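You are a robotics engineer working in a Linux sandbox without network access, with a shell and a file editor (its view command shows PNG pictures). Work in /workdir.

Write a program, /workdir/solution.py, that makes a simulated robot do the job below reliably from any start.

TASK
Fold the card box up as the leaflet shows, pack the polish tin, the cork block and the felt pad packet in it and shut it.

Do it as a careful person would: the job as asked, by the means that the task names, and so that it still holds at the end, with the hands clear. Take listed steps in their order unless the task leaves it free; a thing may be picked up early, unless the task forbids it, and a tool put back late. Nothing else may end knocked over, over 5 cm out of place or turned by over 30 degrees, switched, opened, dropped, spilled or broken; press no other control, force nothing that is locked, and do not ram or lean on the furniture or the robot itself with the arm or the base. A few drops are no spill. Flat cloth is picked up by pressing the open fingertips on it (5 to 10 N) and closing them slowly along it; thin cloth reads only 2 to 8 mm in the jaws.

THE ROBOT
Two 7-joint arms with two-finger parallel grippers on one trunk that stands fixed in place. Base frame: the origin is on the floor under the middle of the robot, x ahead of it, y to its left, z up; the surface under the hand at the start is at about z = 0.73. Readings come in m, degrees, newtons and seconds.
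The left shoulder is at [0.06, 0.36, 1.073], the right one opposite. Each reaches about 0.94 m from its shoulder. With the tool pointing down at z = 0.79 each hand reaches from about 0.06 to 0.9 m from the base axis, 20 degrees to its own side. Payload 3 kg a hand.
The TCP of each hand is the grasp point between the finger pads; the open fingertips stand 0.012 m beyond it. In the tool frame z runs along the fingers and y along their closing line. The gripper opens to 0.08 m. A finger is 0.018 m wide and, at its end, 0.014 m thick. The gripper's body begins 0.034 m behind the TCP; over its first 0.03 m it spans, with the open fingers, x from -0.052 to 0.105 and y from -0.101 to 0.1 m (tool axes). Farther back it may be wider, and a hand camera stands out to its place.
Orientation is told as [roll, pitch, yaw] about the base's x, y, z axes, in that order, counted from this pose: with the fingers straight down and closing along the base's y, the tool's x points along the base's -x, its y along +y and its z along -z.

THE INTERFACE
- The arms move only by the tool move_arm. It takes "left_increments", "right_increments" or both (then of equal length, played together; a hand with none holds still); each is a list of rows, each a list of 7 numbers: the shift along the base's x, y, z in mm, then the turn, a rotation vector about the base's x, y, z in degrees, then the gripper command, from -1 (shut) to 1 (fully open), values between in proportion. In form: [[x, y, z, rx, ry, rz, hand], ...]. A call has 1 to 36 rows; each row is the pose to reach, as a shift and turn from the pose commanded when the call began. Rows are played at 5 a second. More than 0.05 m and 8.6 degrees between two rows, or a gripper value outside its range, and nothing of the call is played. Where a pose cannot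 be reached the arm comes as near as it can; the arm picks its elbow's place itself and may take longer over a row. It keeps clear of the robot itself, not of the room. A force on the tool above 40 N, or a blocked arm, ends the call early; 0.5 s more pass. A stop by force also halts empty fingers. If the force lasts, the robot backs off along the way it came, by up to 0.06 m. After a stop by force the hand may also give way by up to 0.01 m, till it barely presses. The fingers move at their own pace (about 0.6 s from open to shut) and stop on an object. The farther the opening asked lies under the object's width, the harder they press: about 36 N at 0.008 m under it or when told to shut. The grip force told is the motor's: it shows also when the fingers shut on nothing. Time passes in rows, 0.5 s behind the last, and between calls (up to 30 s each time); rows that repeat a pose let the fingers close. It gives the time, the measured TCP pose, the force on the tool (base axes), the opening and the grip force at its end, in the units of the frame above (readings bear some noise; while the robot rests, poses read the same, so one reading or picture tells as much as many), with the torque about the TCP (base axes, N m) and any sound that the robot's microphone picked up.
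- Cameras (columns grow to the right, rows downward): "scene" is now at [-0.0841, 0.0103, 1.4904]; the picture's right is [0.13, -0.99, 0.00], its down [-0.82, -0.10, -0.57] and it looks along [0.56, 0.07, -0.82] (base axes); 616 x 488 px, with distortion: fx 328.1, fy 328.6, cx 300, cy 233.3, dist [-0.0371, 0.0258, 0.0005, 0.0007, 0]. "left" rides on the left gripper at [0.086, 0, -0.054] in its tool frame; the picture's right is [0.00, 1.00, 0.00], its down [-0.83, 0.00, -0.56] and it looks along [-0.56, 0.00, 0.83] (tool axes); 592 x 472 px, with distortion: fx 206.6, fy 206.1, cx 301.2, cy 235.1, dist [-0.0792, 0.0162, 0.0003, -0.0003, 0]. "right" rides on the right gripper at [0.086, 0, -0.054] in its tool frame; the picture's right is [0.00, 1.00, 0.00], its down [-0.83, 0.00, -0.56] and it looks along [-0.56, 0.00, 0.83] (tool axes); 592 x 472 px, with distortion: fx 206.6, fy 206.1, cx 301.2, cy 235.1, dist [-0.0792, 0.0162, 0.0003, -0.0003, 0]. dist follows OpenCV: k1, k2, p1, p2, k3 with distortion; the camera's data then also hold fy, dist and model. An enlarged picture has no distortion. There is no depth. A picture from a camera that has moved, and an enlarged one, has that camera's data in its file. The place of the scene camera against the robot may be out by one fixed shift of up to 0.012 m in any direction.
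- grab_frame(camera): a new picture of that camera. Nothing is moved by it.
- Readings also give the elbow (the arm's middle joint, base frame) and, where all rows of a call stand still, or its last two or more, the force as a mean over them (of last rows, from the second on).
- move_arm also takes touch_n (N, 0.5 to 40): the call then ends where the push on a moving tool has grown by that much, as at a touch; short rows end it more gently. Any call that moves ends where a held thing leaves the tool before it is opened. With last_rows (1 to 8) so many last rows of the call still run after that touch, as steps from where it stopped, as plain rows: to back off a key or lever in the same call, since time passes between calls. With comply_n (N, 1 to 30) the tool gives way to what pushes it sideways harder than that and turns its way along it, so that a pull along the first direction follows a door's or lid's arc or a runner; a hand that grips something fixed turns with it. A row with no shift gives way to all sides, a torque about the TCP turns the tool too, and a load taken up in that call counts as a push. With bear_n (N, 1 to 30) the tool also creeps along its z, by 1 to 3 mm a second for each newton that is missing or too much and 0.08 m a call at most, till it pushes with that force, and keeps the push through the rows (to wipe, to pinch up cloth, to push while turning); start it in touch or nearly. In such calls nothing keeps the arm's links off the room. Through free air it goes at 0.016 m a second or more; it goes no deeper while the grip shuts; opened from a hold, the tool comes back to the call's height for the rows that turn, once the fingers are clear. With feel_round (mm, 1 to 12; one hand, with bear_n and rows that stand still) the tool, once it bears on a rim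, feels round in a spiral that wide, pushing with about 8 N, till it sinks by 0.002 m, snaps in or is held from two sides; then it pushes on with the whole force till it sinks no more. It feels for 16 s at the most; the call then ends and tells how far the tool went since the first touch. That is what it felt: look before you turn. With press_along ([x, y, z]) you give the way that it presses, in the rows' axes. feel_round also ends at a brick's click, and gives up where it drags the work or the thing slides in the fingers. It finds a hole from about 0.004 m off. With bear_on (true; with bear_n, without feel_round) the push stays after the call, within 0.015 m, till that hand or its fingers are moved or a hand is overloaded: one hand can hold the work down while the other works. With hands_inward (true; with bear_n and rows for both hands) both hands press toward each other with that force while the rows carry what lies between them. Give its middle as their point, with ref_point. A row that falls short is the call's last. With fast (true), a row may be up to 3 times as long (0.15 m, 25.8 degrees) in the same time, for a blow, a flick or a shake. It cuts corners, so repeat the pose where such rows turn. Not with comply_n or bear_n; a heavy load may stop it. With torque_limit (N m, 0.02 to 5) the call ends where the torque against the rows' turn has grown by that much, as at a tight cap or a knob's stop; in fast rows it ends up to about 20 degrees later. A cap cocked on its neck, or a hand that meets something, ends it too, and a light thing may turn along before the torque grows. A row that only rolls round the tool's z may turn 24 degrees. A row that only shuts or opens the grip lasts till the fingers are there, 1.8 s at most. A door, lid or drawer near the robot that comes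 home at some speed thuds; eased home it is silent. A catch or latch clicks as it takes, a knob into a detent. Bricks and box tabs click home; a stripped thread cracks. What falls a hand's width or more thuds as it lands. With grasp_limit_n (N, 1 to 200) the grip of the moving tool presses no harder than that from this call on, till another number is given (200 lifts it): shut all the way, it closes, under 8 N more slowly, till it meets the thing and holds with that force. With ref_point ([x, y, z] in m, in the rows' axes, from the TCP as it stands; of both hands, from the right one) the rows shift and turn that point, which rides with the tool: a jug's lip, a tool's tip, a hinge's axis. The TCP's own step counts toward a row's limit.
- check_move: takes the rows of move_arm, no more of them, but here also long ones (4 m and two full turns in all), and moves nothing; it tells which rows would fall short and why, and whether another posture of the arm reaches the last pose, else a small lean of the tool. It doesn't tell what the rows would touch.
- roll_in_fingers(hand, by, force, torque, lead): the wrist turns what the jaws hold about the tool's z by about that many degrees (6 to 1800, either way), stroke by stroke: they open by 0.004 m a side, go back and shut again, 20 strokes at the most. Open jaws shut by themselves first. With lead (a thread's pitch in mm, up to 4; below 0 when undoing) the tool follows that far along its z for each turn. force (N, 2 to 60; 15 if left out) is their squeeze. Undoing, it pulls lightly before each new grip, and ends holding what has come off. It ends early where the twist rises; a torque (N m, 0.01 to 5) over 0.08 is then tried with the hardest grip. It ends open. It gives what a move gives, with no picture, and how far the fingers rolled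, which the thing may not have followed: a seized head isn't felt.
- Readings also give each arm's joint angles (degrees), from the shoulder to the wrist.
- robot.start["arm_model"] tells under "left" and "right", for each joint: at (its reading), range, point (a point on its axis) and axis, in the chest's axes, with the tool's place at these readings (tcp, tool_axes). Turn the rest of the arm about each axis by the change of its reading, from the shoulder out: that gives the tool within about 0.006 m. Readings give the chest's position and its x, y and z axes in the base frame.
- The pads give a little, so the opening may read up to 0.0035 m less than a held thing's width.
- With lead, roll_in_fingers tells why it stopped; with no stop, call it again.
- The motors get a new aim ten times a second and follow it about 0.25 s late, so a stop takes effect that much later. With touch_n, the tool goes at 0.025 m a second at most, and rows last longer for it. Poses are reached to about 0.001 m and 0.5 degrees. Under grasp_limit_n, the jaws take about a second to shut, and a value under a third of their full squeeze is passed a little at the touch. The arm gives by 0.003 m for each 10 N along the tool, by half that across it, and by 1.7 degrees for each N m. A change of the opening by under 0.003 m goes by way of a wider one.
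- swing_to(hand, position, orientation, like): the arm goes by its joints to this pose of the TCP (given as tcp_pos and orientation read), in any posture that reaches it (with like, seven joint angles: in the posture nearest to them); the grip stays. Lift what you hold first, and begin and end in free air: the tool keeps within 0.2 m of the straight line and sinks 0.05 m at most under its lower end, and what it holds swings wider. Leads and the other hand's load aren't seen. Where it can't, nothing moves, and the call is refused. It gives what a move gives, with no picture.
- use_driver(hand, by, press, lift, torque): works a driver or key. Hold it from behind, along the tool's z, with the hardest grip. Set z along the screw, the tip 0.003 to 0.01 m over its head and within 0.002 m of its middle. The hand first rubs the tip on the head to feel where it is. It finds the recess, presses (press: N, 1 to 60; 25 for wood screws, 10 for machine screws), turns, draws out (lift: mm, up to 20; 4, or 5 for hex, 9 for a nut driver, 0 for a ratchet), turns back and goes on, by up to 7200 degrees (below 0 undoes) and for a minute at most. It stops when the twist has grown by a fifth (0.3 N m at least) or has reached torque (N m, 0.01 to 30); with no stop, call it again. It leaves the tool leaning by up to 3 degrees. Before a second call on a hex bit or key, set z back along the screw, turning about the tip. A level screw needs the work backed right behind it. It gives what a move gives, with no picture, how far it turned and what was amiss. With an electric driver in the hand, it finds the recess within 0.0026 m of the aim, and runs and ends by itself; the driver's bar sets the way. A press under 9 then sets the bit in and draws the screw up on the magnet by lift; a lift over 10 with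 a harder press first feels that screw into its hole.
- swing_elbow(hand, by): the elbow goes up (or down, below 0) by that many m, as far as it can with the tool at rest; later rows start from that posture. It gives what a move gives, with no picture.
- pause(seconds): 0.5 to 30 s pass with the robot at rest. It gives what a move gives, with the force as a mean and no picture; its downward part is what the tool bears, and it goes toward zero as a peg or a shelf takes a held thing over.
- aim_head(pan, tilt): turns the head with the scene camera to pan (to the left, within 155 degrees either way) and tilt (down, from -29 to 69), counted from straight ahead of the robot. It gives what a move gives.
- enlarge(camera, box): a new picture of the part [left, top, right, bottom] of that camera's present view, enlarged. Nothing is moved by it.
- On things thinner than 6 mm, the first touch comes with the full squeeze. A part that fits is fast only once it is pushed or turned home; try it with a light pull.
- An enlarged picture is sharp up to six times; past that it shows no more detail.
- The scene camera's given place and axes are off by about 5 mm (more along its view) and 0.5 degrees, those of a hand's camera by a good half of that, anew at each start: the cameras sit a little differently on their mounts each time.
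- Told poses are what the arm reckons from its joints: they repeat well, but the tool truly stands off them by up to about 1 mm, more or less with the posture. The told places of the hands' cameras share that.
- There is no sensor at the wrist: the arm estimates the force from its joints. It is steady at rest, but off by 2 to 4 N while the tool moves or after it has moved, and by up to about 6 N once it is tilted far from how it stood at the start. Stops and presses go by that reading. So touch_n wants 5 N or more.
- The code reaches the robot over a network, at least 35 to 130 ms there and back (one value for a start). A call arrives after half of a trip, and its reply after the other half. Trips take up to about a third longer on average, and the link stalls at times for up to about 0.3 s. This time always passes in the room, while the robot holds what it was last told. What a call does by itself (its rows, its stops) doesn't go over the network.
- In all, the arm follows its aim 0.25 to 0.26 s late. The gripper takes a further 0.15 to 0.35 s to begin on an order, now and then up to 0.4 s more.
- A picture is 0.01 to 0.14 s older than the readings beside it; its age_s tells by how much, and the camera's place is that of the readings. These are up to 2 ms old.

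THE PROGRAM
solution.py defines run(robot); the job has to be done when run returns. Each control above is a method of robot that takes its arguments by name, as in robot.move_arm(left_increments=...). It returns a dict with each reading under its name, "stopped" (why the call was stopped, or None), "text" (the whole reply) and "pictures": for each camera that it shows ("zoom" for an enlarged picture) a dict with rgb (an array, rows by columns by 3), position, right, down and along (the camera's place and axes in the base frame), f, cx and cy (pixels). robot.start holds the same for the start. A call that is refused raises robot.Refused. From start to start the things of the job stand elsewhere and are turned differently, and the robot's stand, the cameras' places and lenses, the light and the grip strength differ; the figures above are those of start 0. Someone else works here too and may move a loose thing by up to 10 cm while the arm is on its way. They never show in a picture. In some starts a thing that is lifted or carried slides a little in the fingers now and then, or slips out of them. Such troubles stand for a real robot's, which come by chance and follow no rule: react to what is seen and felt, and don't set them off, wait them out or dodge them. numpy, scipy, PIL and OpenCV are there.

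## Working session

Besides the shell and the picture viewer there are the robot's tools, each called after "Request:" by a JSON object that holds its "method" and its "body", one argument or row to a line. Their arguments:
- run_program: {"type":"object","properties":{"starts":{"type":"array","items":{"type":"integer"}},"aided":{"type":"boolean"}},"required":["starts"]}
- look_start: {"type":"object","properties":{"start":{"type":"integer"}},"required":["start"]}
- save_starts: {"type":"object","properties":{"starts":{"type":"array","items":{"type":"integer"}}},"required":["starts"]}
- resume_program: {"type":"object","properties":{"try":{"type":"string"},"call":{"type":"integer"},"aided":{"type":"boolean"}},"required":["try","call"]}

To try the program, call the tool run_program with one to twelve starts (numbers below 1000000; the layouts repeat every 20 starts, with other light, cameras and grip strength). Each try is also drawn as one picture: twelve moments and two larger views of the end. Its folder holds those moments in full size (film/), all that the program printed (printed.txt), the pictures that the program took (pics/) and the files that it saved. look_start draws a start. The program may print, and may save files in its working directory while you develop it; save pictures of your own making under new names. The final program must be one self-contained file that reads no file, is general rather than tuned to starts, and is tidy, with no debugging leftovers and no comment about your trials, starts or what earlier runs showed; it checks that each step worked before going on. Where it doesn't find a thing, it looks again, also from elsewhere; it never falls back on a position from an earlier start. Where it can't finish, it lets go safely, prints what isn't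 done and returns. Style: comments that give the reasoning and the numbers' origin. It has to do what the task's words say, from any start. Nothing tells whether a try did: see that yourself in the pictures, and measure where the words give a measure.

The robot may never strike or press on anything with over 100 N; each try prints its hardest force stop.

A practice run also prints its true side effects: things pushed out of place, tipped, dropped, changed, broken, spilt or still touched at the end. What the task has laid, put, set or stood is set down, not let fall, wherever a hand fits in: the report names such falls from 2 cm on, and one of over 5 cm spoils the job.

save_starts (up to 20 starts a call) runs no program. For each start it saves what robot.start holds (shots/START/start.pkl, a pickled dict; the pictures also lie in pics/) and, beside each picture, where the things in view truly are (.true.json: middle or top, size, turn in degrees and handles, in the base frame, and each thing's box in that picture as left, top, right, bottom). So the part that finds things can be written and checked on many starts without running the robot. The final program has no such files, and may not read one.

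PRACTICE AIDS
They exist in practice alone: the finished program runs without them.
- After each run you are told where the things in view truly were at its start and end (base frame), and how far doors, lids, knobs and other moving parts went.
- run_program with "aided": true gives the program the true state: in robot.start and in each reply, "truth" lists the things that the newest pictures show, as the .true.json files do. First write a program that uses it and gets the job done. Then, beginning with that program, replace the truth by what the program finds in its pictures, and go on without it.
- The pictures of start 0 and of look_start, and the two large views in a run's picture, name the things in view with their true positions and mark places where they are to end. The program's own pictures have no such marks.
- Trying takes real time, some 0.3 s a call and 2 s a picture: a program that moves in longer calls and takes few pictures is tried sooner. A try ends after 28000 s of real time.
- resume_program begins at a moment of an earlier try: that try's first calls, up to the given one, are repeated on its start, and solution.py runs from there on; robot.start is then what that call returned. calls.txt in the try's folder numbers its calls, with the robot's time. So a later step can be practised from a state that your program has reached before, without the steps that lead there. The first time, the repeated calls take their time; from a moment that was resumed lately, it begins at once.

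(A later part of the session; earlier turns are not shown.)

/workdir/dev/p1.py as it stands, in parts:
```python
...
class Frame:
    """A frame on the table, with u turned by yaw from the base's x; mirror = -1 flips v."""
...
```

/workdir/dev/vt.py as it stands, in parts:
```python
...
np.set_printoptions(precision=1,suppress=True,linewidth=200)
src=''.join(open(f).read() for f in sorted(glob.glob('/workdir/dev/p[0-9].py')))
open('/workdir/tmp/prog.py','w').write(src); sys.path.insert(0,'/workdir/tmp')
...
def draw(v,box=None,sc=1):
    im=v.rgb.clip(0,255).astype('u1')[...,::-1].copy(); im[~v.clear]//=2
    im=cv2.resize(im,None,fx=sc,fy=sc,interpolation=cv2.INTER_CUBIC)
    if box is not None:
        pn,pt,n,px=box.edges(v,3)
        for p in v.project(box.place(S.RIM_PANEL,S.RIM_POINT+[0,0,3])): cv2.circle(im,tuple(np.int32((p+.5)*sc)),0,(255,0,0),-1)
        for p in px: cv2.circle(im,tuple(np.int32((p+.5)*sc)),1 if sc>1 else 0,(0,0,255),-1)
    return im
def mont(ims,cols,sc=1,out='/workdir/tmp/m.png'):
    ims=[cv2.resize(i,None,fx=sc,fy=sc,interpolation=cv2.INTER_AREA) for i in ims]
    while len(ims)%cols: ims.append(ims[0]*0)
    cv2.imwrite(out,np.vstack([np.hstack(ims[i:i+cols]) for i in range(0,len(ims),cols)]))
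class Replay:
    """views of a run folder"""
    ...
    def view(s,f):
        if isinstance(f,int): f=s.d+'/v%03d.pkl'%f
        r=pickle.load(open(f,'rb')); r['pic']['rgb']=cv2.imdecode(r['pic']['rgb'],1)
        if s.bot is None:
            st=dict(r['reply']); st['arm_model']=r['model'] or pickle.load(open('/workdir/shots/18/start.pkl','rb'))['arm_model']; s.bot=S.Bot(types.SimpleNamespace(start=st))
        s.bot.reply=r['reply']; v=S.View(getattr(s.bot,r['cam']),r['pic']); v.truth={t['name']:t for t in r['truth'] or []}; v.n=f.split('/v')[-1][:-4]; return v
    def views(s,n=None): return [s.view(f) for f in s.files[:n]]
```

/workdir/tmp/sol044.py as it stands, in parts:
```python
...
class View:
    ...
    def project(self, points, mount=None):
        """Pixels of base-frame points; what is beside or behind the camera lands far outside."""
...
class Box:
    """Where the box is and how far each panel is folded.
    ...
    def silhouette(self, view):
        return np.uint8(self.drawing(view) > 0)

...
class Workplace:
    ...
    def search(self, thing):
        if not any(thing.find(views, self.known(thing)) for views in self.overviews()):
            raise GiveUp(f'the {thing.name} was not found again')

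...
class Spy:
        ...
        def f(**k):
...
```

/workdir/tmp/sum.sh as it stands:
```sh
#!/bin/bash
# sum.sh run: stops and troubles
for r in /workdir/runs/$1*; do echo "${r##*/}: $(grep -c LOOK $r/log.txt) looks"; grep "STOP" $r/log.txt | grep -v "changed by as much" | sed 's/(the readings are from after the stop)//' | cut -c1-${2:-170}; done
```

Request:
{"method": "run_program", "body": {
  "starts": [42,43,27,28,29,30,26,25],
  "aided": true
}}

```text
start 42: the program ran to its end; ended at 698 s after 381 calls; force stops 0; side effects: none; picture: runs/044_start42/film.png
truly, at the start (base frame, m): card box middle [0.624, 0.066, 0.731], turned 12.0 degrees; polish tin middle [0.788, -0.149, 0.74], turned -154.0 degrees; card box inside top [0.624, 0.068, 0.733], turned 12.0 degrees; cork block middle [0.675, -0.195, 0.739], turned 176.0 degrees; felt pad packet middle [0.622, 0.607, 0.74], turned 67.0 degrees; card box left lid wing middle [0.48, 0.27, 0.731], turned to 0.0 degrees (shut 90.0, open 0.0); card box inner wall middle [0.659, -0.101, 0.731], turned to 0.0 degrees (shut 90.0, open 0.0); card box lid middle [0.579, 0.288, 0.731], turned to 0.0 degrees (shut 90.0, open 0.0); card box left back ear middle [0.493, 0.157, 0.731], turned to 0.0 degrees (shut 90.0, open 0.0); card box left front ear middle [0.54, -0.071, 0.731], turned to -0.0 degrees (shut 90.0, open 0.0); card box wall top middle [0.653, -0.074, 0.731], turned to -0.0 degrees (shut 90.0, open 0.0); card box front wall middle [0.648, -0.047, 0.731], turned to -0.0 degrees (shut 90.0, open 0.0); card box back wall middle [0.601, 0.179, 0.731], turned to -0.0 degrees (shut 90.0, open 0.0); card box lid flap middle [0.558, 0.391, 0.731], turned to 0.0 degrees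 (shut 90.0, open 0.0); card box right lid wing middle [0.677, 0.311, 0.731], turned to 0.0 degrees (shut 90.0, open 0.0); card box left side middle [0.516, 0.044, 0.731], turned to 0.0 degrees (shut 90.0, open 0.0)
truly, at the end (base frame, m): card box middle [0.528, -0.102, 0.731], turned -1.0 degrees; card box wall top middle [0.526, -0.19, 0.78], turned to 89.9 degrees (shut 90.0, open 0.0); card box lid flap middle [0.527, -0.182, 0.76], turned to 87.0 degrees (shut 90.0, open 0.0); card box front wall middle [0.526, -0.193, 0.756], turned to 89.4 degrees (shut 90.0, open 0.0); card box inner wall middle [0.526, -0.186, 0.756], turned to 89.2 degrees (shut 90.0, open 0.0); card box lid middle [0.528, -0.095, 0.779], turned to 92.6 degrees (shut 90.0, open 0.0); card box back wall middle [0.53, -0.009, 0.756], turned to 87.4 degrees (shut 90.0, open 0.0); card box right side middle [0.615, -0.103, 0.756], turned to 89.2 degrees (shut 90.0, open 0.0); card box left side middle [0.441, -0.1, 0.756], turned to 89.5 degrees (shut 90.0, open 0.0); card box left back ear middle [0.47, -0.012, 0.756], turned to 89.4 degrees (shut 90.0, open 0.0)
truly, parts that move: card box left lid wing turns from 90 (shut) to 0 (open) degrees: 0 at the start, -0.8 to 169.3 on the way, 98.3 at the end; card box inner wall turns from 90 (shut) to 0 (open) degrees: 0 at the start, -1.2 to 104.6 on the way, 89.2 at the end; card box lid turns from 90 (shut) to 0 (open) degrees: 0 at the start, -1.4 to 92.6 on the way, 92.6 at the end; card box left back ear turns from 90 (shut) to 0 (open) degrees: 0 at the start, -58 to 159.9 on the way, 89.4 at the end; card box left front ear turns from 90 (shut) to 0 (open) degrees: -0 at the start, -58 to 148 on the way, 89.6 at the end; card box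 wall top turns from 90 (shut) to 0 (open) degrees: -0 at the start, -0 to 97.8 on the way, 89.9 at the end; card box front wall turns from 90 (shut) to 0 (open) degrees: -0 at the start, -0 to 90.9 on the way, 89.4 at the end; card box back wall turns from 90 (shut) to 0 (open) degrees: -0 at the start, -0.4 to 87.4 on the way, 87.4 at the end
done

start 43: the program ran to its end; ended at 682 s after 375 calls; force stops 0; side effects: none; picture: runs/044_start43/film.png
truly, at the start (base frame, m): card box middle [0.663, 0.166, 0.731], turned 136.0 degrees; polish tin middle [0.759, -0.364, 0.74], turned 7.0 degrees; card box inside top [0.661, 0.165, 0.733], turned 136.0 degrees; cork block middle [0.691, -0.082, 0.739], turned -74.0 degrees; felt pad packet middle [0.696, 0.508, 0.74], turned 81.0 degrees; card box left lid wing middle [0.577, -0.069, 0.731], turned to 0.0 degrees (shut 90.0, open 0.0); card box left back ear middle [0.663, 0.007, 0.731], turned to 0.0 degrees (shut 90.0, open 0.0); card box lid middle [0.506, 0.002, 0.731], turned to 0.0 degrees (shut 90.0, open 0.0); card box lid flap middle [0.433, -0.074, 0.731], turned to 0.0 degrees (shut 90.0, open 0.0); card box back wall middle [0.583, 0.082, 0.731], turned to -0.0 degrees (shut 90.0, open 0.0); card box right side middle [0.583, 0.243, 0.731], turned to 0.0 degrees (shut 90.0, open 0.0); card box right front ear middle [0.664, 0.328, 0.731], turned to -0.0 degrees (shut 90.0, open 0.0); card box left side middle [0.743, 0.09, 0.731], turned to 0.0 degrees (shut 90.0, open 0.0); card box right back ear middle [0.503, 0.159, 0.731], turned to 0.0 degrees (shut 90.0, open 0.0); card box right lid wing middle [0.431, 0.07, 0.731], turned to 0.0 degrees (shut 90.0, open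 0.0); card box front wall middle [0.743, 0.25, 0.731], turned to -0.0 degrees (shut 90.0, open 0.0)
truly, at the end (base frame, m): card box wall top middle [0.525, 0.183, 0.779], turned to 94.2 degrees (shut 90.0, open 0.0); card box lid flap middle [0.525, 0.175, 0.76], turned to 87.0 degrees (shut 90.0, open 0.0); card box front wall middle [0.525, 0.187, 0.756], turned to 89.4 degrees (shut 90.0, open 0.0); card box lid middle [0.526, 0.088, 0.78], turned to 92.5 degrees (shut 90.0, open 0.0); card box back wall middle [0.527, 0.002, 0.756], turned to 87.4 degrees (shut 90.0, open 0.0); card box right side middle [0.439, 0.094, 0.756], turned to 89.7 degrees (shut 90.0, open 0.0); card box left side middle [0.613, 0.096, 0.756], turned to 89.7 degrees (shut 90.0, open 0.0)
truly, parts that move: card box left lid wing turns from 90 (shut) to 0 (open) degrees: 0 at the start, 0 to 168.1 on the way, 97.3 at the end; card box left back ear turns from 90 (shut) to 0 (open) degrees: 0 at the start, -33.4 to 156.7 on the way, 89.4 at the end; card box lid turns from 90 (shut) to 0 (open) degrees: 0 at the start, -1.6 to 92.5 on the way, 92.5 at the end; card box lid flap turns from 90 (shut) to 0 (open) degrees: 0 at the start, 0 to 131.4 on the way, 87 at the end; card box back wall turns from 90 (shut) to 0 (open) degrees: -0 at the start, -0.5 to 87.4 on the way, 87.4 at the end; card box right side turns from 90 (shut) to 0 (open) degrees: 0 at the start, -0.6 to 154.9 on the way, 89.7 at the end; card box right front ear turns from 90 (shut) to 0 (open) degrees: -0 at the start, -59 to 151.3 on the way, 89.6 at the end; card box left side turns from 90 (shut) to 0 (open) degrees: 0 at the start, 0 to 148.2 on the way, 89.7 at the end
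done

start 27: the program ran to its end; ended at 1017 s after 685 calls; force stops 0; side effects: care wax was dropped, not set down; polish tin was let fall 5 cm into its place; picture: runs/044_start27/film.png
truly, at the start (base frame, m): card box middle [0.607, -0.049, 0.731], turned 12.0 degrees; polish tin middle [0.553, -0.336, 0.74], turned 38.0 degrees; card box inside top [0.607, -0.047, 0.733], turned 12.0 degrees; cork block middle [0.62, -0.426, 0.739], turned 32.0 degrees; felt pad packet middle [0.653, 0.343, 0.74], turned -75.0 degrees; card box lid middle [0.561, 0.173, 0.731], turned to 0.0 degrees (shut 90.0, open 0.0); card box back wall middle [0.584, 0.064, 0.731], turned to -0.0 degrees (shut 90.0, open 0.0); card box left lid wing middle [0.462, 0.155, 0.731], turned to 0.0 degrees (shut 90.0, open 0.0); card box left back ear middle [0.476, 0.041, 0.731], turned to 0.0 degrees (shut 90.0, open 0.0); card box right lid wing middle [0.659, 0.196, 0.731], turned to 0.0 degrees (shut 90.0, open 0.0); card box left front ear middle [0.523, -0.186, 0.731], turned to -0.0 degrees (shut 90.0, open 0.0); card box lid flap middle [0.54, 0.276, 0.731], turned to 0.0 degrees (shut 90.0, open 0.0); card box right back ear middle [0.692, 0.086, 0.731], turned to 0.0 degrees (shut 90.0, open 0.0); card box inner wall middle [0.642, -0.216, 0.731], turned to 0.0 degrees (shut 90.0, open 0.0); card box wall top middle [0.636, -0.189, 0.731], turned to -0.0 degrees (shut 90.0, open 0.0); card box left side middle [0.499, -0.071, 0.731], turned to 0.0 degrees (shut 90.0, open 0.0)
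truly, at the end (base frame, m): card box middle [0.495, -0.105, 0.731], turned 1.0 degrees; polish tin middle [0.602, -0.167, 0.757], turned 99.0 degrees; card box inside top [0.495, -0.103, 0.733], turned 1.0 degrees; cork block middle [0.462, -0.132, 0.742], turned 1.0 degrees; felt pad packet middle [0.465, -0.066, 0.743], turned 1.0 degrees; card box lid flap middle [0.492, 0.192, 0.828], turned to 74.5 degrees (shut 90.0, open 0.0); card box wall top middle [0.496, -0.193, 0.779], turned to 90.9 degrees (shut 90.0, open 0.0); card box left front ear middle [0.439, -0.194, 0.756], turned to 89.6 degrees (shut 90.0, open 0.0); card box left lid wing middle [0.414, 0.108, 0.798], turned to 98.1 degrees (shut 90.0, open 0.0); card box front wall middle [0.496, -0.197, 0.756], turned to 89.4 degrees (shut 90.0, open 0.0); card box inner wall middle [0.496, -0.19, 0.756], turned to 88.2 degrees (shut 90.0, open 0.0); card box right front ear middle [0.554, -0.193, 0.756], turned to 89.6 degrees (shut 90.0, open 0.0); card box lid middle [0.493, 0.113, 0.779], turned to -1.8 degrees (shut 90.0, open 0.0); card box left side middle [0.409, -0.106, 0.756], turned to 89.9 degrees (shut 90.0, open 0.0); card box right lid wing middle [0.572, 0.11, 0.798], turned to 98.4 degrees (shut 90.0, open 0.0); card box right side middle [0.582, -0.104, 0.756], turned to 89.3 degrees (shut 90.0, open 0.0)
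truly, parts that move: card box lid turns from 90 (shut) to 0 (open) degrees: 0 at the start, -1.8 to 11.9 on the way, -1.8 at the end; card box back wall turns from 90 (shut) to 0 (open) degrees: -0 at the start, -0.4 to 30.4 on the way, 21.9 at the end; card box left lid wing turns from 90 (shut) to 0 (open) degrees: 0 at the start, -0.1 to 168.9 on the way, 98.1 at the end; card box left back ear turns from 90 (shut) to 0 (open) degrees: 0 at the start, -64 to 158.4 on the way, 85.7 at the end; card box right lid wing turns from 90 (shut) to 0 (open) degrees: 0 at the start, 0 to 169.8 on the way, 98.4 at the end; card box left front ear turns from 90 (shut) to 0 (open) degrees: -0 at the start, -64.1 to 150.8 on the way, 89.6 at the end; card box lid flap turns from 90 (shut) to 0 (open) degrees: 0 at the start, 0 to 130.2 on the way, 74.5 at the end; card box right back ear turns from 90 (shut) to 0 (open) degrees: 0 at the start, -51.7 to 159.1 on the way, 91.8 at the end
Moving the polish tin: stopped in row 10 (right hand): the held thing left the tool; the commanded pose is now the measured one
Moving the polish tin: stopped in row 11 (right hand): the held thing left the tool; the commanded pose is now the measured one
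Moving the polish tin: the polish tin was not grasped
Moving the polish tin: the polish tin was not grasped
Moving the polish tin: the polish tin was not grasped
Moving the polish tin: the polish tin was not grasped
Stopped: packing the polish tin the polish tin could not be moved

start 28: the program ran to its end; ended at 664 s after 353 calls; force stops 0; side effects: none; picture: runs/044_start28/film.png
truly, at the start (base frame, m): card box middle [0.583, -0.083, 0.731], turned -11.0 degrees; polish tin middle [0.458, -0.388, 0.74], turned -171.0 degrees; card box inside top [0.584, -0.081, 0.733], turned -11.0 degrees; cork block middle [0.392, -0.18, 0.739], turned 84.0 degrees; felt pad packet middle [0.63, 0.411, 0.74], turned -66.0 degrees; card box inner wall middle [0.552, -0.25, 0.731], turned to 0.0 degrees (shut 90.0, open 0.0); card box wall top middle [0.557, -0.224, 0.731], turned to 0.0 degrees (shut 90.0, open 0.0); card box front wall middle [0.562, -0.197, 0.731], turned to 0.0 degrees (shut 90.0, open 0.0); card box right front ear middle [0.67, -0.219, 0.732], turned to -0.0 degrees (shut 90.0, open 0.0); card box left lid wing middle [0.527, 0.161, 0.731], turned to 0.0 degrees (shut 90.0, open 0.0); card box left back ear middle [0.496, 0.051, 0.731], turned to 0.0 degrees (shut 90.0, open 0.0); card box lid middle [0.626, 0.139, 0.731], turned to 0.0 degrees (shut 90.0, open 0.0); card box left front ear middle [0.453, -0.178, 0.731], turned to 0.0 degrees (shut 90.0, open 0.0); card box back wall middle [0.605, 0.031, 0.731], turned to 0.0 degrees (shut 90.0, open 0.0); card box lid flap middle [0.645, 0.244, 0.731], turned to 0.0 degrees (shut 90.0, open 0.0); card box left side middle [0.475, -0.062, 0.731], turned to 0.0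 degrees (shut 90.0, open 0.0)
truly, at the end (base frame, m): card box wall top middle [0.473, -0.194, 0.779], turned to 91.0 degrees (shut 90.0, open 0.0); card box front wall middle [0.473, -0.197, 0.756], turned to 89.4 degrees (shut 90.0, open 0.0); card box lid flap middle [0.473, -0.186, 0.759], turned to 86.7 degrees (shut 90.0, open 0.0); card box inner wall middle [0.473, -0.19, 0.756], turned to 88.2 degrees (shut 90.0, open 0.0); card box lid middle [0.475, -0.098, 0.779], turned to 93.0 degrees (shut 90.0, open 0.0); card box back wall middle [0.477, -0.013, 0.756], turned to 87.4 degrees (shut 90.0, open 0.0); card box left side middle [0.388, -0.104, 0.756], turned to 89.6 degrees (shut 90.0, open 0.0); card box right side middle [0.562, -0.107, 0.756], turned to 89.5 degrees (shut 90.0, open 0.0); leaflet middle [0.86, 0.164, 0.863], turned -73.0 degrees
truly, parts that move: card box inner wall turns from 90 (shut) to 0 (open) degrees: 0 at the start, 0 to 107.3 on the way, 88.2 at the end; card box wall top turns from 90 (shut) to 0 (open) degrees: 0 at the start, 0 to 97.3 on the way, 91 at the end; card box front wall turns from 90 (shut) to 0 (open) degrees: 0 at the start, 0 to 90.8 on the way, 89.4 at the end; card box right front ear turns from 90 (shut) to 0 (open) degrees: -0 at the start, -59.7 to 145.7 on the way, 89.6 at the end; card box left lid wing turns from 90 (shut) to 0 (open) degrees: 0 at the start, 0 to 167.6 on the way, 97.2 at the end; card box left back ear turns from 90 (shut) to 0 (open) degrees: 0 at the start, -62.2 to 160.9 on the way, 89.4 at the end; card box lid turns from 90 (shut) to 0 (open) degrees: 0 at the start, -1.7 to 93 on the way, 93 at the end; card box left front ear turns from 90 (shut) to 0 (open) degrees: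 0 at the start, -62.2 to 147.4 on the way, 89.6 at the end
done

start 29: the program ran to its end; ended at 692 s after 383 calls; force stops 0; side effects: none; picture: runs/044_start29/film.png
truly, at the start (base frame, m): card box middle [0.615, 0.016, 0.731], turned -3.0 degrees; polish tin middle [0.522, -0.345, 0.74], turned 100.0 degrees; card box inside top [0.615, 0.018, 0.733], turned -3.0 degrees; cork block middle [0.689, -0.266, 0.739], turned -52.0 degrees; felt pad packet middle [0.489, 0.36, 0.74], turned 45.0 degrees; card box inner wall middle [0.608, -0.154, 0.731], turned to 0.0 degrees (shut 90.0, open 0.0); card box lid middle [0.625, 0.242, 0.731], turned to 0.0 degrees (shut 90.0, open 0.0); card box right lid wing middle [0.726, 0.241, 0.731], turned to 0.0 degrees (shut 90.0, open 0.0); card box wall top middle [0.609, -0.127, 0.731], turned to -0.0 degrees (shut 90.0, open 0.0); card box back wall middle [0.62, 0.132, 0.731], turned to -0.0 degrees (shut 90.0, open 0.0); card box left front ear middle [0.499, -0.096, 0.731], turned to -0.0 degrees (shut 90.0, open 0.0); card box left lid wing middle [0.525, 0.25, 0.731], turned to 0.0 degrees (shut 90.0, open 0.0); card box lid flap middle [0.63, 0.348, 0.731], turned to 0.0 degrees (shut 90.0, open 0.0); card box front wall middle [0.61, -0.099, 0.731], turned to -0.0 degrees (shut 90.0, open 0.0); card box right back ear middle [0.731, 0.126, 0.731], turned to 0.0 degrees (shut 90.0, open 0.0); card box left back ear middle [0.51, 0.136, 0.731], turned to 0.0 degrees (shut 90.0, open 0.0)
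truly, at the end (base frame, m): card box middle [0.525, -0.102, 0.731], turned 0.0 degrees; card box wall top middle [0.525, -0.19, 0.779], turned to 91.4 degrees (shut 90.0, open 0.0); card box lid flap middle [0.525, -0.182, 0.759], turned to 86.9 degrees (shut 90.0, open 0.0); card box front wall middle [0.525, -0.193, 0.756], turned to 89.4 degrees (shut 90.0, open 0.0); card box inner wall middle [0.525, -0.186, 0.756], turned to 87.7 degrees (shut 90.0, open 0.0); card box lid middle [0.524, -0.094, 0.779], turned to 92.7 degrees (shut 90.0, open 0.0); card box back wall middle [0.524, -0.009, 0.756], turned to 87.4 degrees (shut 90.0, open 0.0); card box left lid wing middle [0.445, -0.098, 0.761], turned to 97.9 degrees (shut 90.0, open 0.0); card box left side middle [0.438, -0.102, 0.756], turned to 89.4 degrees (shut 90.0, open 0.0); card box right side middle [0.611, -0.101, 0.756], turned to 89.3 degrees (shut 90.0, open 0.0); leaflet middle [0.908, 0.072, 0.863], turned -84.0 degrees
truly, parts that move: card box inner wall turns from 90 (shut) to 0 (open) degrees: 0 at the start, -1.2 to 108.1 on the way, 87.7 at the end; card box lid turns from 90 (shut) to 0 (open) degrees: 0 at the start, -1.5 to 92.7 on the way, 92.7 at the end; card box right lid wing turns from 90 (shut) to 0 (open) degrees: 0 at the start, 0 to 169.7 on the way, 98.3 at the end; card box wall top turns from 90 (shut) to 0 (open) degrees: -0 at the start, -0 to 97.7 on the way, 91.4 at the end; card box back wall turns from 90 (shut) to 0 (open) degrees: -0 at the start, -0.4 to 87.4 on the way, 87.4 at the end; card box left front ear turns from 90 (shut) to 0 (open) degrees: -0 at the start, -62.8 to 149.7 on the way, 89.6 at the end; card box left lid wing turns from 90 (shut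) to 0 (open) degrees: 0 at the start, 0 to 168.9 on the way, 97.9 at the end; card box lid flap turns from 90 (shut) to 0 (open) degrees: 0 at the start, 0 to 131.5 on the way, 86.9 at the end
done

start 30: the program ran to its end; ended at 104 s after 75 calls; force stops 0; side effects: none; picture: runs/044_start30/film.png
truly, at the start (base frame, m): card box middle [0.698, -0.103, 0.731], turned 28.0 degrees; polish tin middle [0.643, -0.447, 0.74], turned -117.0 degrees; card box inside top [0.697, -0.101, 0.733], turned 28.0 degrees; cork block middle [0.519, -0.258, 0.739], turned 85.0 degrees; felt pad packet middle [0.642, 0.358, 0.74], turned -94.0 degrees; card box left lid wing middle [0.5, 0.051, 0.731], turned to 0.0 degrees (shut 90.0, open 0.0); card box lid middle [0.59, 0.096, 0.731], turned to 0.0 degrees (shut 90.0, open 0.0); card box lid flap middle [0.54, 0.189, 0.731], turned to 0.0 degrees (shut 90.0, open 0.0); card box back wall middle [0.643, -0.001, 0.731], turned to -0.0 degrees (shut 90.0, open 0.0); card box left back ear middle [0.546, -0.054, 0.731], turned to 0.0 degrees (shut 90.0, open 0.0); card box right lid wing middle [0.677, 0.147, 0.731], turned to 0.0 degrees (shut 90.0, open 0.0); card box right back ear middle [0.74, 0.051, 0.731], turned to 0.0 degrees (shut 90.0, open 0.0); card box left side middle [0.6, -0.156, 0.731], turned to 0.0 degrees (shut 90.0, open 0.0); card box left front ear middle [0.656, -0.259, 0.731], turned to -0.0 degrees (shut 90.0, open 0.0); card box right side middle [0.795, -0.05, 0.731], turned to 0.0 degrees (shut 90.0, open 0.0); card box front wall middle [0.753, -0.205, 0.731], turned to -0.0 degrees (shut 90.0, open 0.0)
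truly, at the end (base frame, m): card box middle [0.57, -0.115, 0.731], turned 11.0 degrees; polish tin middle [0.643, -0.447, 0.74], turned -117.0 degrees; card box inside top [0.569, -0.114, 0.733], turned 11.0 degrees; cork block middle [0.53, -0.41, 0.739], turned 0.0 degrees; felt pad packet middle [0.642, 0.358, 0.74], turned -94.0 degrees; card box left front ear middle [0.482, -0.251, 0.732], turned to 0.0 degrees (shut 90.0, open 0.0); card box lid flap middle [0.509, 0.211, 0.732], turned to 0.2 degrees (shut 90.0, open 0.0); card box left side middle [0.461, -0.135, 0.732], turned to 0.1 degrees (shut 90.0, open 0.0); card box inner wall middle [0.601, -0.282, 0.732], turned to -0.0 degrees (shut 90.0, open 0.0); card box wall top middle [0.596, -0.256, 0.732], turned to 0.0 degrees (shut 90.0, open 0.0); card box front wall middle [0.591, -0.229, 0.732], turned to 0.0 degrees (shut 90.0, open 0.0); card box left lid wing middle [0.429, 0.092, 0.732], turned to 0.2 degrees (shut 90.0, open 0.0); card box lid middle [0.528, 0.107, 0.731], turned to -0.0 degrees (shut 90.0, open 0.0)
truly, parts that move: card box left lid wing turns from 90 (shut) to 0 (open) degrees: 0 at the start, 0 to 0.2 on the way, 0.2 at the end; card box lid turns from 90 (shut) to 0 (open) degrees: 0 at the start, 0 to 0 on the way, -0 at the end; card box lid flap turns from 90 (shut) to 0 (open) degrees: 0 at the start, 0 to 0.2 on the way, 0.2 at the end; card box back wall turns from 90 (shut) to 0 (open) degrees: -0 at the start, -0 to -0 on the way, -0 at the end; card box left back ear turns from 90 (shut) to 0 (open) degrees: 0 at the start, 0 to 0.2 on the way, 0.2 at the end; card box right lid wing turns from 90 (shut) to 0 (open) degrees: 0 at the start, 0 to 0.2 on the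 way, 0.2 at the end; card box right back ear turns from 90 (shut) to 0 (open) degrees: 0 at the start, 0 to 0.2 on the way, 0.2 at the end; card box left side turns from 90 (shut) to 0 (open) degrees: 0 at the start, 0 to 0.1 on the way, 0.1 at the end
Stopped: making room the box was not found again

start 26: the program ran to its end; ended at 663 s after 362 calls; force stops 0; side effects: none; picture: runs/044_start26/film.png
truly, at the start (base frame, m): card box middle [0.549, 0.036, 0.731], turned -175.0 degrees; polish tin middle [0.398, -0.281, 0.74], turned 103.0 degrees; card box inside top [0.549, 0.034, 0.733], turned -175.0 degrees; cork block middle [0.441, -0.44, 0.739], turned -145.0 degrees; felt pad packet middle [0.419, 0.342, 0.74], turned -155.0 degrees; card box wall top middle [0.536, 0.179, 0.731], turned to -0.0 degrees (shut 90.0, open 0.0); card box front wall middle [0.538, 0.151, 0.731], turned to -0.0 degrees (shut 90.0, open 0.0); card box inner wall middle [0.534, 0.205, 0.731], turned to 0.0 degrees (shut 90.0, open 0.0); card box right front ear middle [0.428, 0.143, 0.731], turned to -0.0 degrees (shut 90.0, open 0.0); card box left front ear middle [0.648, 0.163, 0.731], turned to -0.0 degrees (shut 90.0, open 0.0); card box lid flap middle [0.579, -0.295, 0.731], turned to 0.0 degrees (shut 90.0, open 0.0); card box right side middle [0.439, 0.026, 0.731], turned to 0.0 degrees (shut 90.0, open 0.0); card box lid middle [0.569, -0.189, 0.731], turned to 0.0 degrees (shut 90.0, open 0.0); card box left lid wing middle [0.67, -0.183, 0.731], turned to 0.0 degrees (shut 90.0, open 0.0); card box left side middle [0.659, 0.046, 0.731], turned to 0.0 degrees (shut 90.0, open 0.0); card box right lid wing middle [0.469, -0.202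, 0.731], turned to 0.0 degrees (shut 90.0, open 0.0)
truly, at the end (base frame, m): card box middle [0.395, 0.105, 0.731], turned 180.0 degrees; card box wall top middle [0.395, 0.194, 0.779], turned to 94.7 degrees (shut 90.0, open 0.0); card box lid flap middle [0.395, 0.186, 0.76], turned to 87.1 degrees (shut 90.0, open 0.0); card box front wall middle [0.395, 0.197, 0.756], turned to 89.4 degrees (shut 90.0, open 0.0); card box inner wall middle [0.395, 0.19, 0.755], turned to 84.5 degrees (shut 90.0, open 0.0); card box lid middle [0.395, 0.098, 0.78], turned to 92.5 degrees (shut 90.0, open 0.0); card box back wall middle [0.395, 0.013, 0.756], turned to 87.4 degrees (shut 90.0, open 0.0); card box left side middle [0.482, 0.105, 0.756], turned to 89.8 degrees (shut 90.0, open 0.0); card box right side middle [0.308, 0.105, 0.756], turned to 89.8 degrees (shut 90.0, open 0.0)
truly, parts that move: card box wall top turns from 90 (shut) to 0 (open) degrees: -0 at the start, -0 to 97.1 on the way, 94.7 at the end; card box front wall turns from 90 (shut) to 0 (open) degrees: -0 at the start, -0 to 90.8 on the way, 89.4 at the end; card box inner wall turns from 90 (shut) to 0 (open) degrees: 0 at the start, -1.2 to 105.2 on the way, 84.5 at the end; card box right front ear turns from 90 (shut) to 0 (open) degrees: -0 at the start, -59.5 to 147.8 on the way, 89.6 at the end; card box left front ear turns from 90 (shut) to 0 (open) degrees: -0 at the start, -64.9 to 148.7 on the way, 89.6 at the end; card box lid flap turns from 90 (shut) to 0 (open) degrees: 0 at the start, 0 to 129.6 on the way, 87.1 at the end; card box right side turns from 90 (shut) to 0 (open) degrees: 0 at the start, -0.1 to 155.1 on the way, 89.8 at the end; card box lid turns from 90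 (shut) to 0 (open) degrees: 0 at the start, -1.8 to 92.5 on the way, 92.5 at the end
done

start 25: the program ran to its end; ended at 628 s after 337 calls; force stops 0; side effects: none; picture: runs/044_start25/film.png
truly, at the start (base frame, m): card box middle [0.418, -0.078, 0.731], turned 10.0 degrees; polish tin middle [0.473, -0.332, 0.74], turned -46.0 degrees; card box inside top [0.417, -0.077, 0.733], turned 10.0 degrees; cork block middle [0.675, -0.256, 0.739], turned -119.0 degrees; felt pad packet middle [0.55, 0.378, 0.74], turned 74.0 degrees; leaflet middle [0.769, 0.06, 0.863], turned -86.0 degrees; card box right lid wing middle [0.476, 0.165, 0.731], turned to 0.0 degrees (shut 90.0, open 0.0); card box right back ear middle [0.506, 0.054, 0.731], turned to 0.0 degrees (shut 90.0, open 0.0); card box lid middle [0.378, 0.144, 0.731], turned to 0.0 degrees (shut 90.0, open 0.0); card box right side middle [0.527, -0.059, 0.731], turned to 0.0 degrees (shut 90.0, open 0.0); card box back wall middle [0.397, 0.036, 0.731], turned to -0.0 degrees (shut 90.0, open 0.0); card box right front ear middle [0.547, -0.175, 0.731], turned to -0.0 degrees (shut 90.0, open 0.0); card box lid flap middle [0.359, 0.249, 0.731], turned to 0.0 degrees (shut 90.0, open 0.0); card box inner wall middle [0.448, -0.246, 0.731], turned to 0.0 degrees (shut 90.0, open 0.0); card box wall top middle [0.443, -0.219, 0.731], turned to -0.0 degrees (shut 90.0, open 0.0); card box front wall middle [0.438, -0.192, 0.731], turned to -0.0 degrees (shut 90.0, open 0.0)
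truly, at the end (base frame, m): card box middle [0.406, -0.105, 0.731], turned 2.0 degrees; card box wall top middle [0.409, -0.193, 0.779], turned to 94.6 degrees (shut 90.0, open 0.0); card box front wall middle [0.409, -0.197, 0.756], turned to 89.5 degrees (shut 90.0, open 0.0); card box lid flap middle [0.408, -0.185, 0.758], turned to 86.6 degrees (shut 90.0, open 0.0); card box inner wall middle [0.409, -0.19, 0.755], turned to 84.6 degrees (shut 90.0, open 0.0); card box lid middle [0.406, -0.098, 0.779], turned to 93.0 degrees (shut 90.0, open 0.0); card box back wall middle [0.403, -0.012, 0.756], turned to 87.4 degrees (shut 90.0, open 0.0); card box left lid wing middle [0.327, -0.103, 0.76], turned to 97.8 degrees (shut 90.0, open 0.0); card box left side middle [0.32, -0.108, 0.756], turned to 89.8 degrees (shut 90.0, open 0.0); card box left back ear middle [0.344, -0.018, 0.756], turned to 89.4 degrees (shut 90.0, open 0.0); card box right side middle [0.493, -0.102, 0.756], turned to 89.8 degrees (shut 90.0, open 0.0); leaflet middle [0.769, 0.06, 0.863], turned -86.0 degrees
truly, parts that move: card box right lid wing turns from 90 (shut) to 0 (open) degrees: 0 at the start, 0 to 170.6 on the way, 98.9 at the end; card box right back ear turns from 90 (shut) to 0 (open) degrees: 0 at the start, -66.1 to 157.2 on the way, 89.4 at the end; card box lid turns from 90 (shut) to 0 (open) degrees: 0 at the start, -1.4 to 93 on the way, 93 at the end; card box right side turns from 90 (shut) to 0 (open) degrees: 0 at the start, 0 to 157.1 on the way, 89.8 at the end; card box back wall turns from 90 (shut) to 0 (open) degrees: -0 at the start, -0.9 to 87.4 on the way, 87.4 at the end; card box right front ear turns from 90 (shut) to 0 (open) degrees: -0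 at the start, -66.2 to 148.3 on the way, 89.6 at the end; card box lid flap turns from 90 (shut) to 0 (open) degrees: 0 at the start, 0 to 129.4 on the way, 86.6 at the end; card box inner wall turns from 90 (shut) to 0 (open) degrees: 0 at the start, -1 to 106.7 on the way, 84.6 at the end
done
```

```bash
cd /workdir; tmp/sum.sh 044 130 | grep -v "left the tool.*iw"; grep -A60 "^== 11" runs/044_start27/log.txt | cut -c1-150 | grep -v "swin rest\|swin over\|grab over"; tail -32 runs/044_start30/log.txt | cut -c1-120
```

```text
044_start25: 10 looks
044_start26: 10 looks
044_start27: 8 looks
347  put/deliver R(614,-201,84.8) F -1,2,1|0,0,1  STOP row 10 (right hand): the held thing left the tool poli=665,-259,740,y47,t0
367  put/deliver R(542,-107,84.3) F 0,1,0|0,1,2  STOP row 11 (right hand): the held thing left the tool poli=602,-167,757,y99,t98 
044_start28: 10 looks
044_start29: 10 looks
044_start30: 0 looks
044_start42: 10 looks
044_start43: 10 looks
== 11 packing the polish tin t=594 
339  rise/rest L(466,-67,219.3) F 1,-1,0|-1,1,2  
341 swin take/pack R(710,-330,179.1) F -1,0,0|-2,0,1  
342  take/pack R(710,-330,100.6) F 0,0,0|-1,0,1  
343 grab take/pack 
344  take/pack R(710,-330,44.0) F 0,0,0|0,-1,1  
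345  take/pack R(709,-330,18.8) F 0,-1,-1|-1,0,3  
346  grip/take R(709,-330,18.7) F 0,-1,-1|0,0,3  
347  put/deliver R(614,-201,84.8) F -1,2,1|0,0,1  STOP row 10 (right hand): the held thing left the tool poli=665,-259,740,y47,t0
348  rise/lift R(614,-204,96.1) F 1,0,0|-1,0,1  
349  rise/lift R(614,-204,169.1) F 0,0,0|-1,0,1  
350  rise/rest R(614,-204,219.6) F 0,0,0|0,1,0  
361 swin take/pack R(666,-259,180.0) F 0,-1,0|-2,-1,2  
362  take/pack R(665,-259,98.7) F 0,-1,0|0,1,2  
363 grab take/pack 
364  take/pack R(667,-259,42.9) F 0,-1,0|0,0,2  
365  take/pack R(667,-259,18.7) F 0,0,0|-1,0,3  
366  grip/take R(667,-259,18.7) F 1,0,0|-1,0,3  
367  put/deliver R(542,-107,84.3) F 0,1,0|0,1,2  STOP row 11 (right hand): the held thing left the tool poli=602,-167,757,y99,t98 felt=465,-66,743,y1,
368  rise/lift R(542,-107,95.9) F 1,1,0|-1,0,0  
369  rise/lift R(542,-108,168.8) F 0,1,0|0,0,0  
370  rise/rest R(542,-107,220.4) F 0,0,0|0,1,1  
381 swin take/pack R(413,-529,179.6) F 0,0,1|1,0,1  
382  take/pack R(414,-529,99.7) F 0,0,1|-2,0,1  
383 grab take/pack 
384  rise/overviews R(413,-528,219.8) F 0,1,0|0,0,1  
44  rise/lookout R(489,-154,129.5) F 0,0,-1|0,0,0  
45 swin lookout/refind_box R(530,-170,200.8) F 0,0,0|-1,-1,0  
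46 grab refind_box 
47 grab refind_box 
48  rise/overviews L(530,130,219.6) F 0,1,1|0,-1,0  
49  rise/overviews R(530,-170,219.4) F 0,-1,2|0,-2,1  
50 swin overviews/<genexpr> L(400,230,379.7) F 2,0,1|0,-2,2  
51 swin overviews/<genexpr> R(400,-230,379.7) F 0,-1,1|1,0,2  
52 grab overviews/<genexpr> 
53 grab overviews/<genexpr> 
54 swin overviews/<genexpr> L(570,260,359.2) F 0,-1,1|0,0,2  
55 swin overviews/<genexpr> R(570,-260,359.6) F 1,0,0|0,-1,1  
56 grab overviews/<genexpr> 
57 grab overviews/<genexpr> 
58 swin overviews/<genexpr> L(329,380,300.3) F 1,1,2|0,-1,1  
59 swin overviews/<genexpr> R(330,-380,299.6) F 0,1,0|1,0,2  
60 grab overviews/<genexpr> 
61 grab overviews/<genexpr> 
62 swin overviews/<genexpr> L(620,380,329.9) F -1,-1,0|0,-1,1  
63 swin overviews/<genexpr> R(620,-380,329.9) F 0,-1,1|0,-1,1  
64 grab overviews/<genexpr> 
65 grab overviews/<genexpr> 
66 swin overviews/<genexpr> L(300,170,330.3) F 1,0,1|0,0,1  
67 swin overviews/<genexpr> R(300,-170,330.2) F 1,0,2|1,0,2  
68 grab overviews/<genexpr> 
69 grab overviews/<genexpr> 
70 swin overviews/<genexpr> L(520,170,330.1) F 1,0,2|0,-1,1  
71 swin overviews/<genexpr> R(520,-170,330.0) F 1,-1,1|0,0,2  
72 grab overviews/<genexpr> 
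73 grab overviews/<genexpr> 
74 swin rest/part L(380,350,329.9) F 0,0,1|1,-1,2  
75 swin rest/part R(380,-350,330.0) F 0,0,0|1,0,2  
```

```bash
cd /workdir && python3 - <<'P'
import sys; sys.path.insert(0,'/workdir/dev')
from vt import *
R=Replay('044_start30'); ns=[int(f.split('/v')[-1][:-4]) for f in R.files]; print(ns)
vs=[R.view(n) for n in ns[-14:-10]]
ims=[draw(v) for v in vs[:3]]+[np.uint8(v.tan)[...,None].repeat(3,2)*255 for v in vs[:3]]
mont(ims,3,0.75)
print([(v.n,v.hand.name) for v in vs])
P
```

```text
[3, 4, 7, 8, 12, 21, 24, 25, 30, 31, 34, 35, 46, 47, 52, 53, 56, 57, 60, 61, 64, 65, 68, 69, 72, 73]
[('046', 'left'), ('047', 'right'), ('052', 'left'), ('053', 'right')]
```

View /workdir/tmp/m.png

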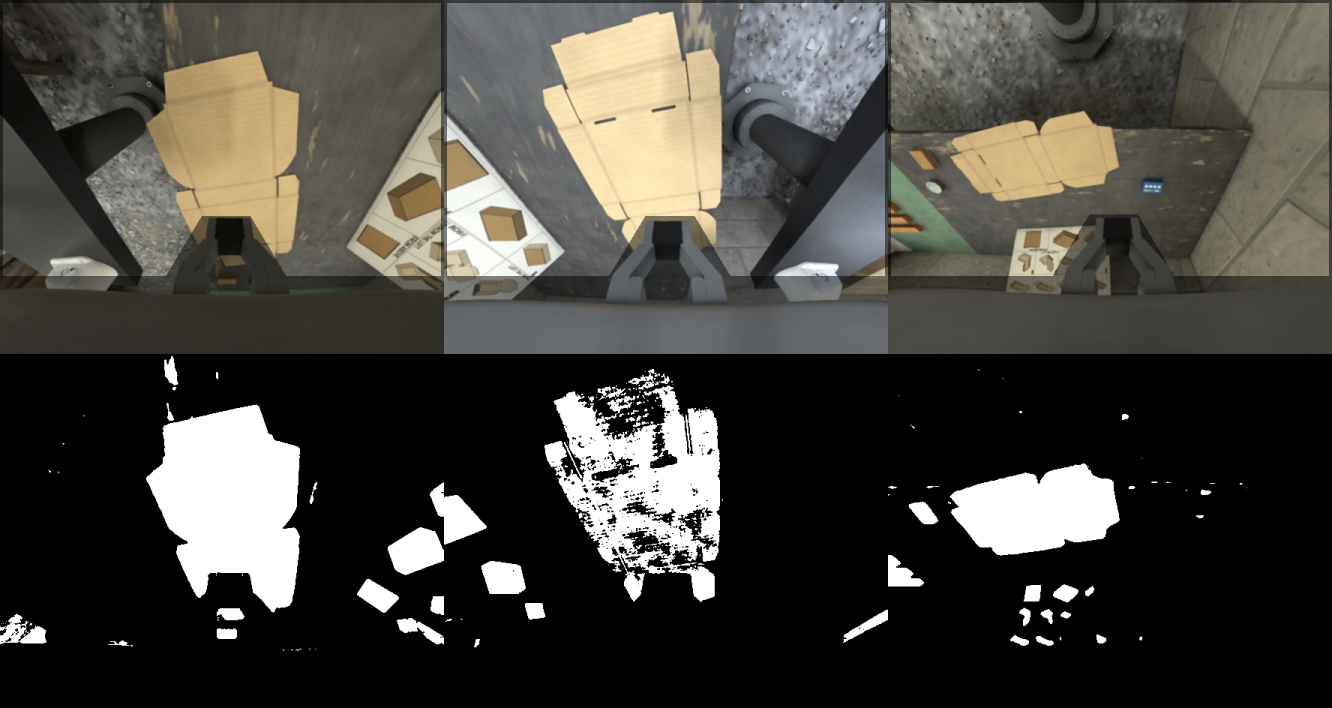

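```bash
cd /workdir && cat > tmp/col.py <<'P'
import sys; sys.path.insert(0,'/workdir/dev')
from vt import *
import os
seen=set(); rows=[]
for d in sorted(glob.glob('/workdir/runs/0[34]*'),reverse=True):
    n=int(d.split('start')[1])
    if n in seen or not os.path.exists(d+'/v008.pkl'): continue
    seen.add(n); R=Replay(d); vs=R.views(4); T={}
    for v in vs: T|=v.truth
    if 'card box' not in T: continue
    c=T['card box']; y=c['yaw']; m=1 if abs(y)<90 else -1
    b=S.Box(S.Frame(1000*c['centre'][0],1000*c['centre'][1],(y+90)%180-90,m))
    for h in('left','right'):
        C=[];B=[]
        for v in vs:
            if v.hand.name!=h: continue
            s=b.silhouette(v); C.append(v.rgb[(cv2.erode(s,np.ones((9,9)))>0)&v.clear]); B.append(v.rgb[(cv2.dilate(s,np.ones((51,51)))>0)&(cv2.dilate(s,np.ones((13,13)))==0)&v.clear])
        C=np.vstack(C)+3;B=np.vstack(B)+3; r=lambda x:(x[:,0]-x[:,2]-0)/x.sum(1)
        rows.append((np.percentile(r(C),10),'%3d %s card %s r10,50 %.3f %.3f | table %s r50,90 %.3f %.3f'%(n,h[0],np.median(C,0).round(),*np.percentile(r(C),[10,50]),np.median(B,0).round(),*np.percentile(r(B),[50,90])),np.percentile(r(B),50)))
rows.sort(); print(len(rows)); print('\n'.join(r[1] for r in rows[:5])); rows.sort(key=lambda r:-r[2]); print(); print('\n'.join(r[1] for r in rows[:4]))
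P
python3 tmp/col.py; python3 - <<'P'
import re,glob
for d in sorted(glob.glob('/workdir/runs/03[5-9]_*')+glob.glob('/workdir/runs/04*')):
    try: L=open(d+'/log.txt').read().split('\n')
    except: continue
    for i,l in enumerate(L):
        if ' put/' in l and 'grip/take' in L[i-1]:
            z=float(re.search(r'[LR]\(\S+,(\S+)\)',l)[1]); m=re.search(r'(poli|cork|felt)=(\S+)',l)
            if m:
                p=m[2].split(','); off=z-(float(p[2])-730)
                if 'STOP' in l or abs(off-9)>1.6 or int(p[4][1:])>2: print(d[14:],l.split()[0],m[1],'z',z,'below',round(off,1),p[4],'STOP' in l and re.search('row \d+',l)[0])
P
```

```text
64
 38 r card [205. 183. 146.] r10,50 0.104 0.108 | table [89. 89. 91.] r50,90 -0.011 0.014
 30 r card [243. 220. 173.] r10,50 0.105 0.110 | table [104. 106. 105.] r50,90 -0.007 0.024
 38 l card [252. 215. 168.] r10,50 0.113 0.131 | table [114. 108. 109.] r50,90 0.015 0.042
 42 l card [258. 233. 171.] r10,50 0.114 0.131 | table [127. 110.  98.] r50,90 0.086 0.103
 26 l card [169. 151. 115.] r10,50 0.118 0.123 | table [71. 73. 73.] r50,90 -0.006 0.029

 42 r card [256. 213. 155.] r10,50 0.147 0.159 | table [115.  99.  88.] r50,90 0.090 0.109
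 39 l card [225. 172. 118.] r10,50 0.197 0.207 | table [95. 82. 73.] r50,90 0.087 0.106
 42 l card [258. 233. 171.] r10,50 0.114 0.131 | table [127. 110.  98.] r50,90 0.086 0.103
 29 r card [215. 167. 115.] r10,50 0.194 0.204 | table [91. 80. 72.] r50,90 0.081 0.102
037_start0 312 poli z 85.8 below 10.8 t0 False
039_start10 334 felt z 34.8 below 14.8 t2 False
039_start4 16 cork z 34.9 below 10.9 t0 False
039_start7 358 poli z 85.2 below 75.2 t0 row 10
039_start8 302 cork z 34.9 below 22.9 t0 row 34
039_start9 16 cork z 34.8 below 10.8 t0 False
040_start13 319 cork z 44.4 below 12.4 t2 False
040_start6 30 poli z 34.9 below 24.9 t0 row 8
041_start36 359 felt z 43.9 below 30.9 t0 False
041_start36 381 poli z 33.3 below 23.3 t0 row 7
044_start25 274 cork z 44.9 below 10.9 t0 False
044_start27 347 poli z 84.8 below 74.8 t0 row 10
044_start27 367 poli z 84.3 below 57.3 t98 row 11
044_start29 319 cork z 64.3 below 11.3 t0 False<stdin>:10: SyntaxWarning: invalid escape sequence '\d'
```

```bash
cd /workdir && python3 - <<'P'
import sys; sys.path.insert(0,'/workdir/dev')
from vt import *
R=Replay('044_start27'); ns=[int(f.split('/v')[-1][:-4]) for f in R.files]; ns=[n for n in ns if n>368][:5]; print(ns)
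ims=[]
for n in ns[:4]:
    v=R.view(n); p=v.project(np.array([602.,-167,757])); x,y=np.int32(p); im=cv2.copyMakeBorder(v.rgb.clip(0,255).astype('u1')[...,::-1],60,60,60,60,0)
    ims.append(cv2.resize(im[y:y+120,x:x+120],None,fx=3,fy=3,interpolation=cv2.INTER_CUBIC))
f=sorted(glob.glob(R.d+'/film/*')); print(f[-3:])
mont(ims,4)
P
```

```text
[374, 375, 378, 379, 383]
['/workdir/runs/044_start27/film/09_774s.png', '/workdir/runs/044_start27/film/10_906s.png', '/workdir/runs/044_start27/film/11_1017s.png']
```

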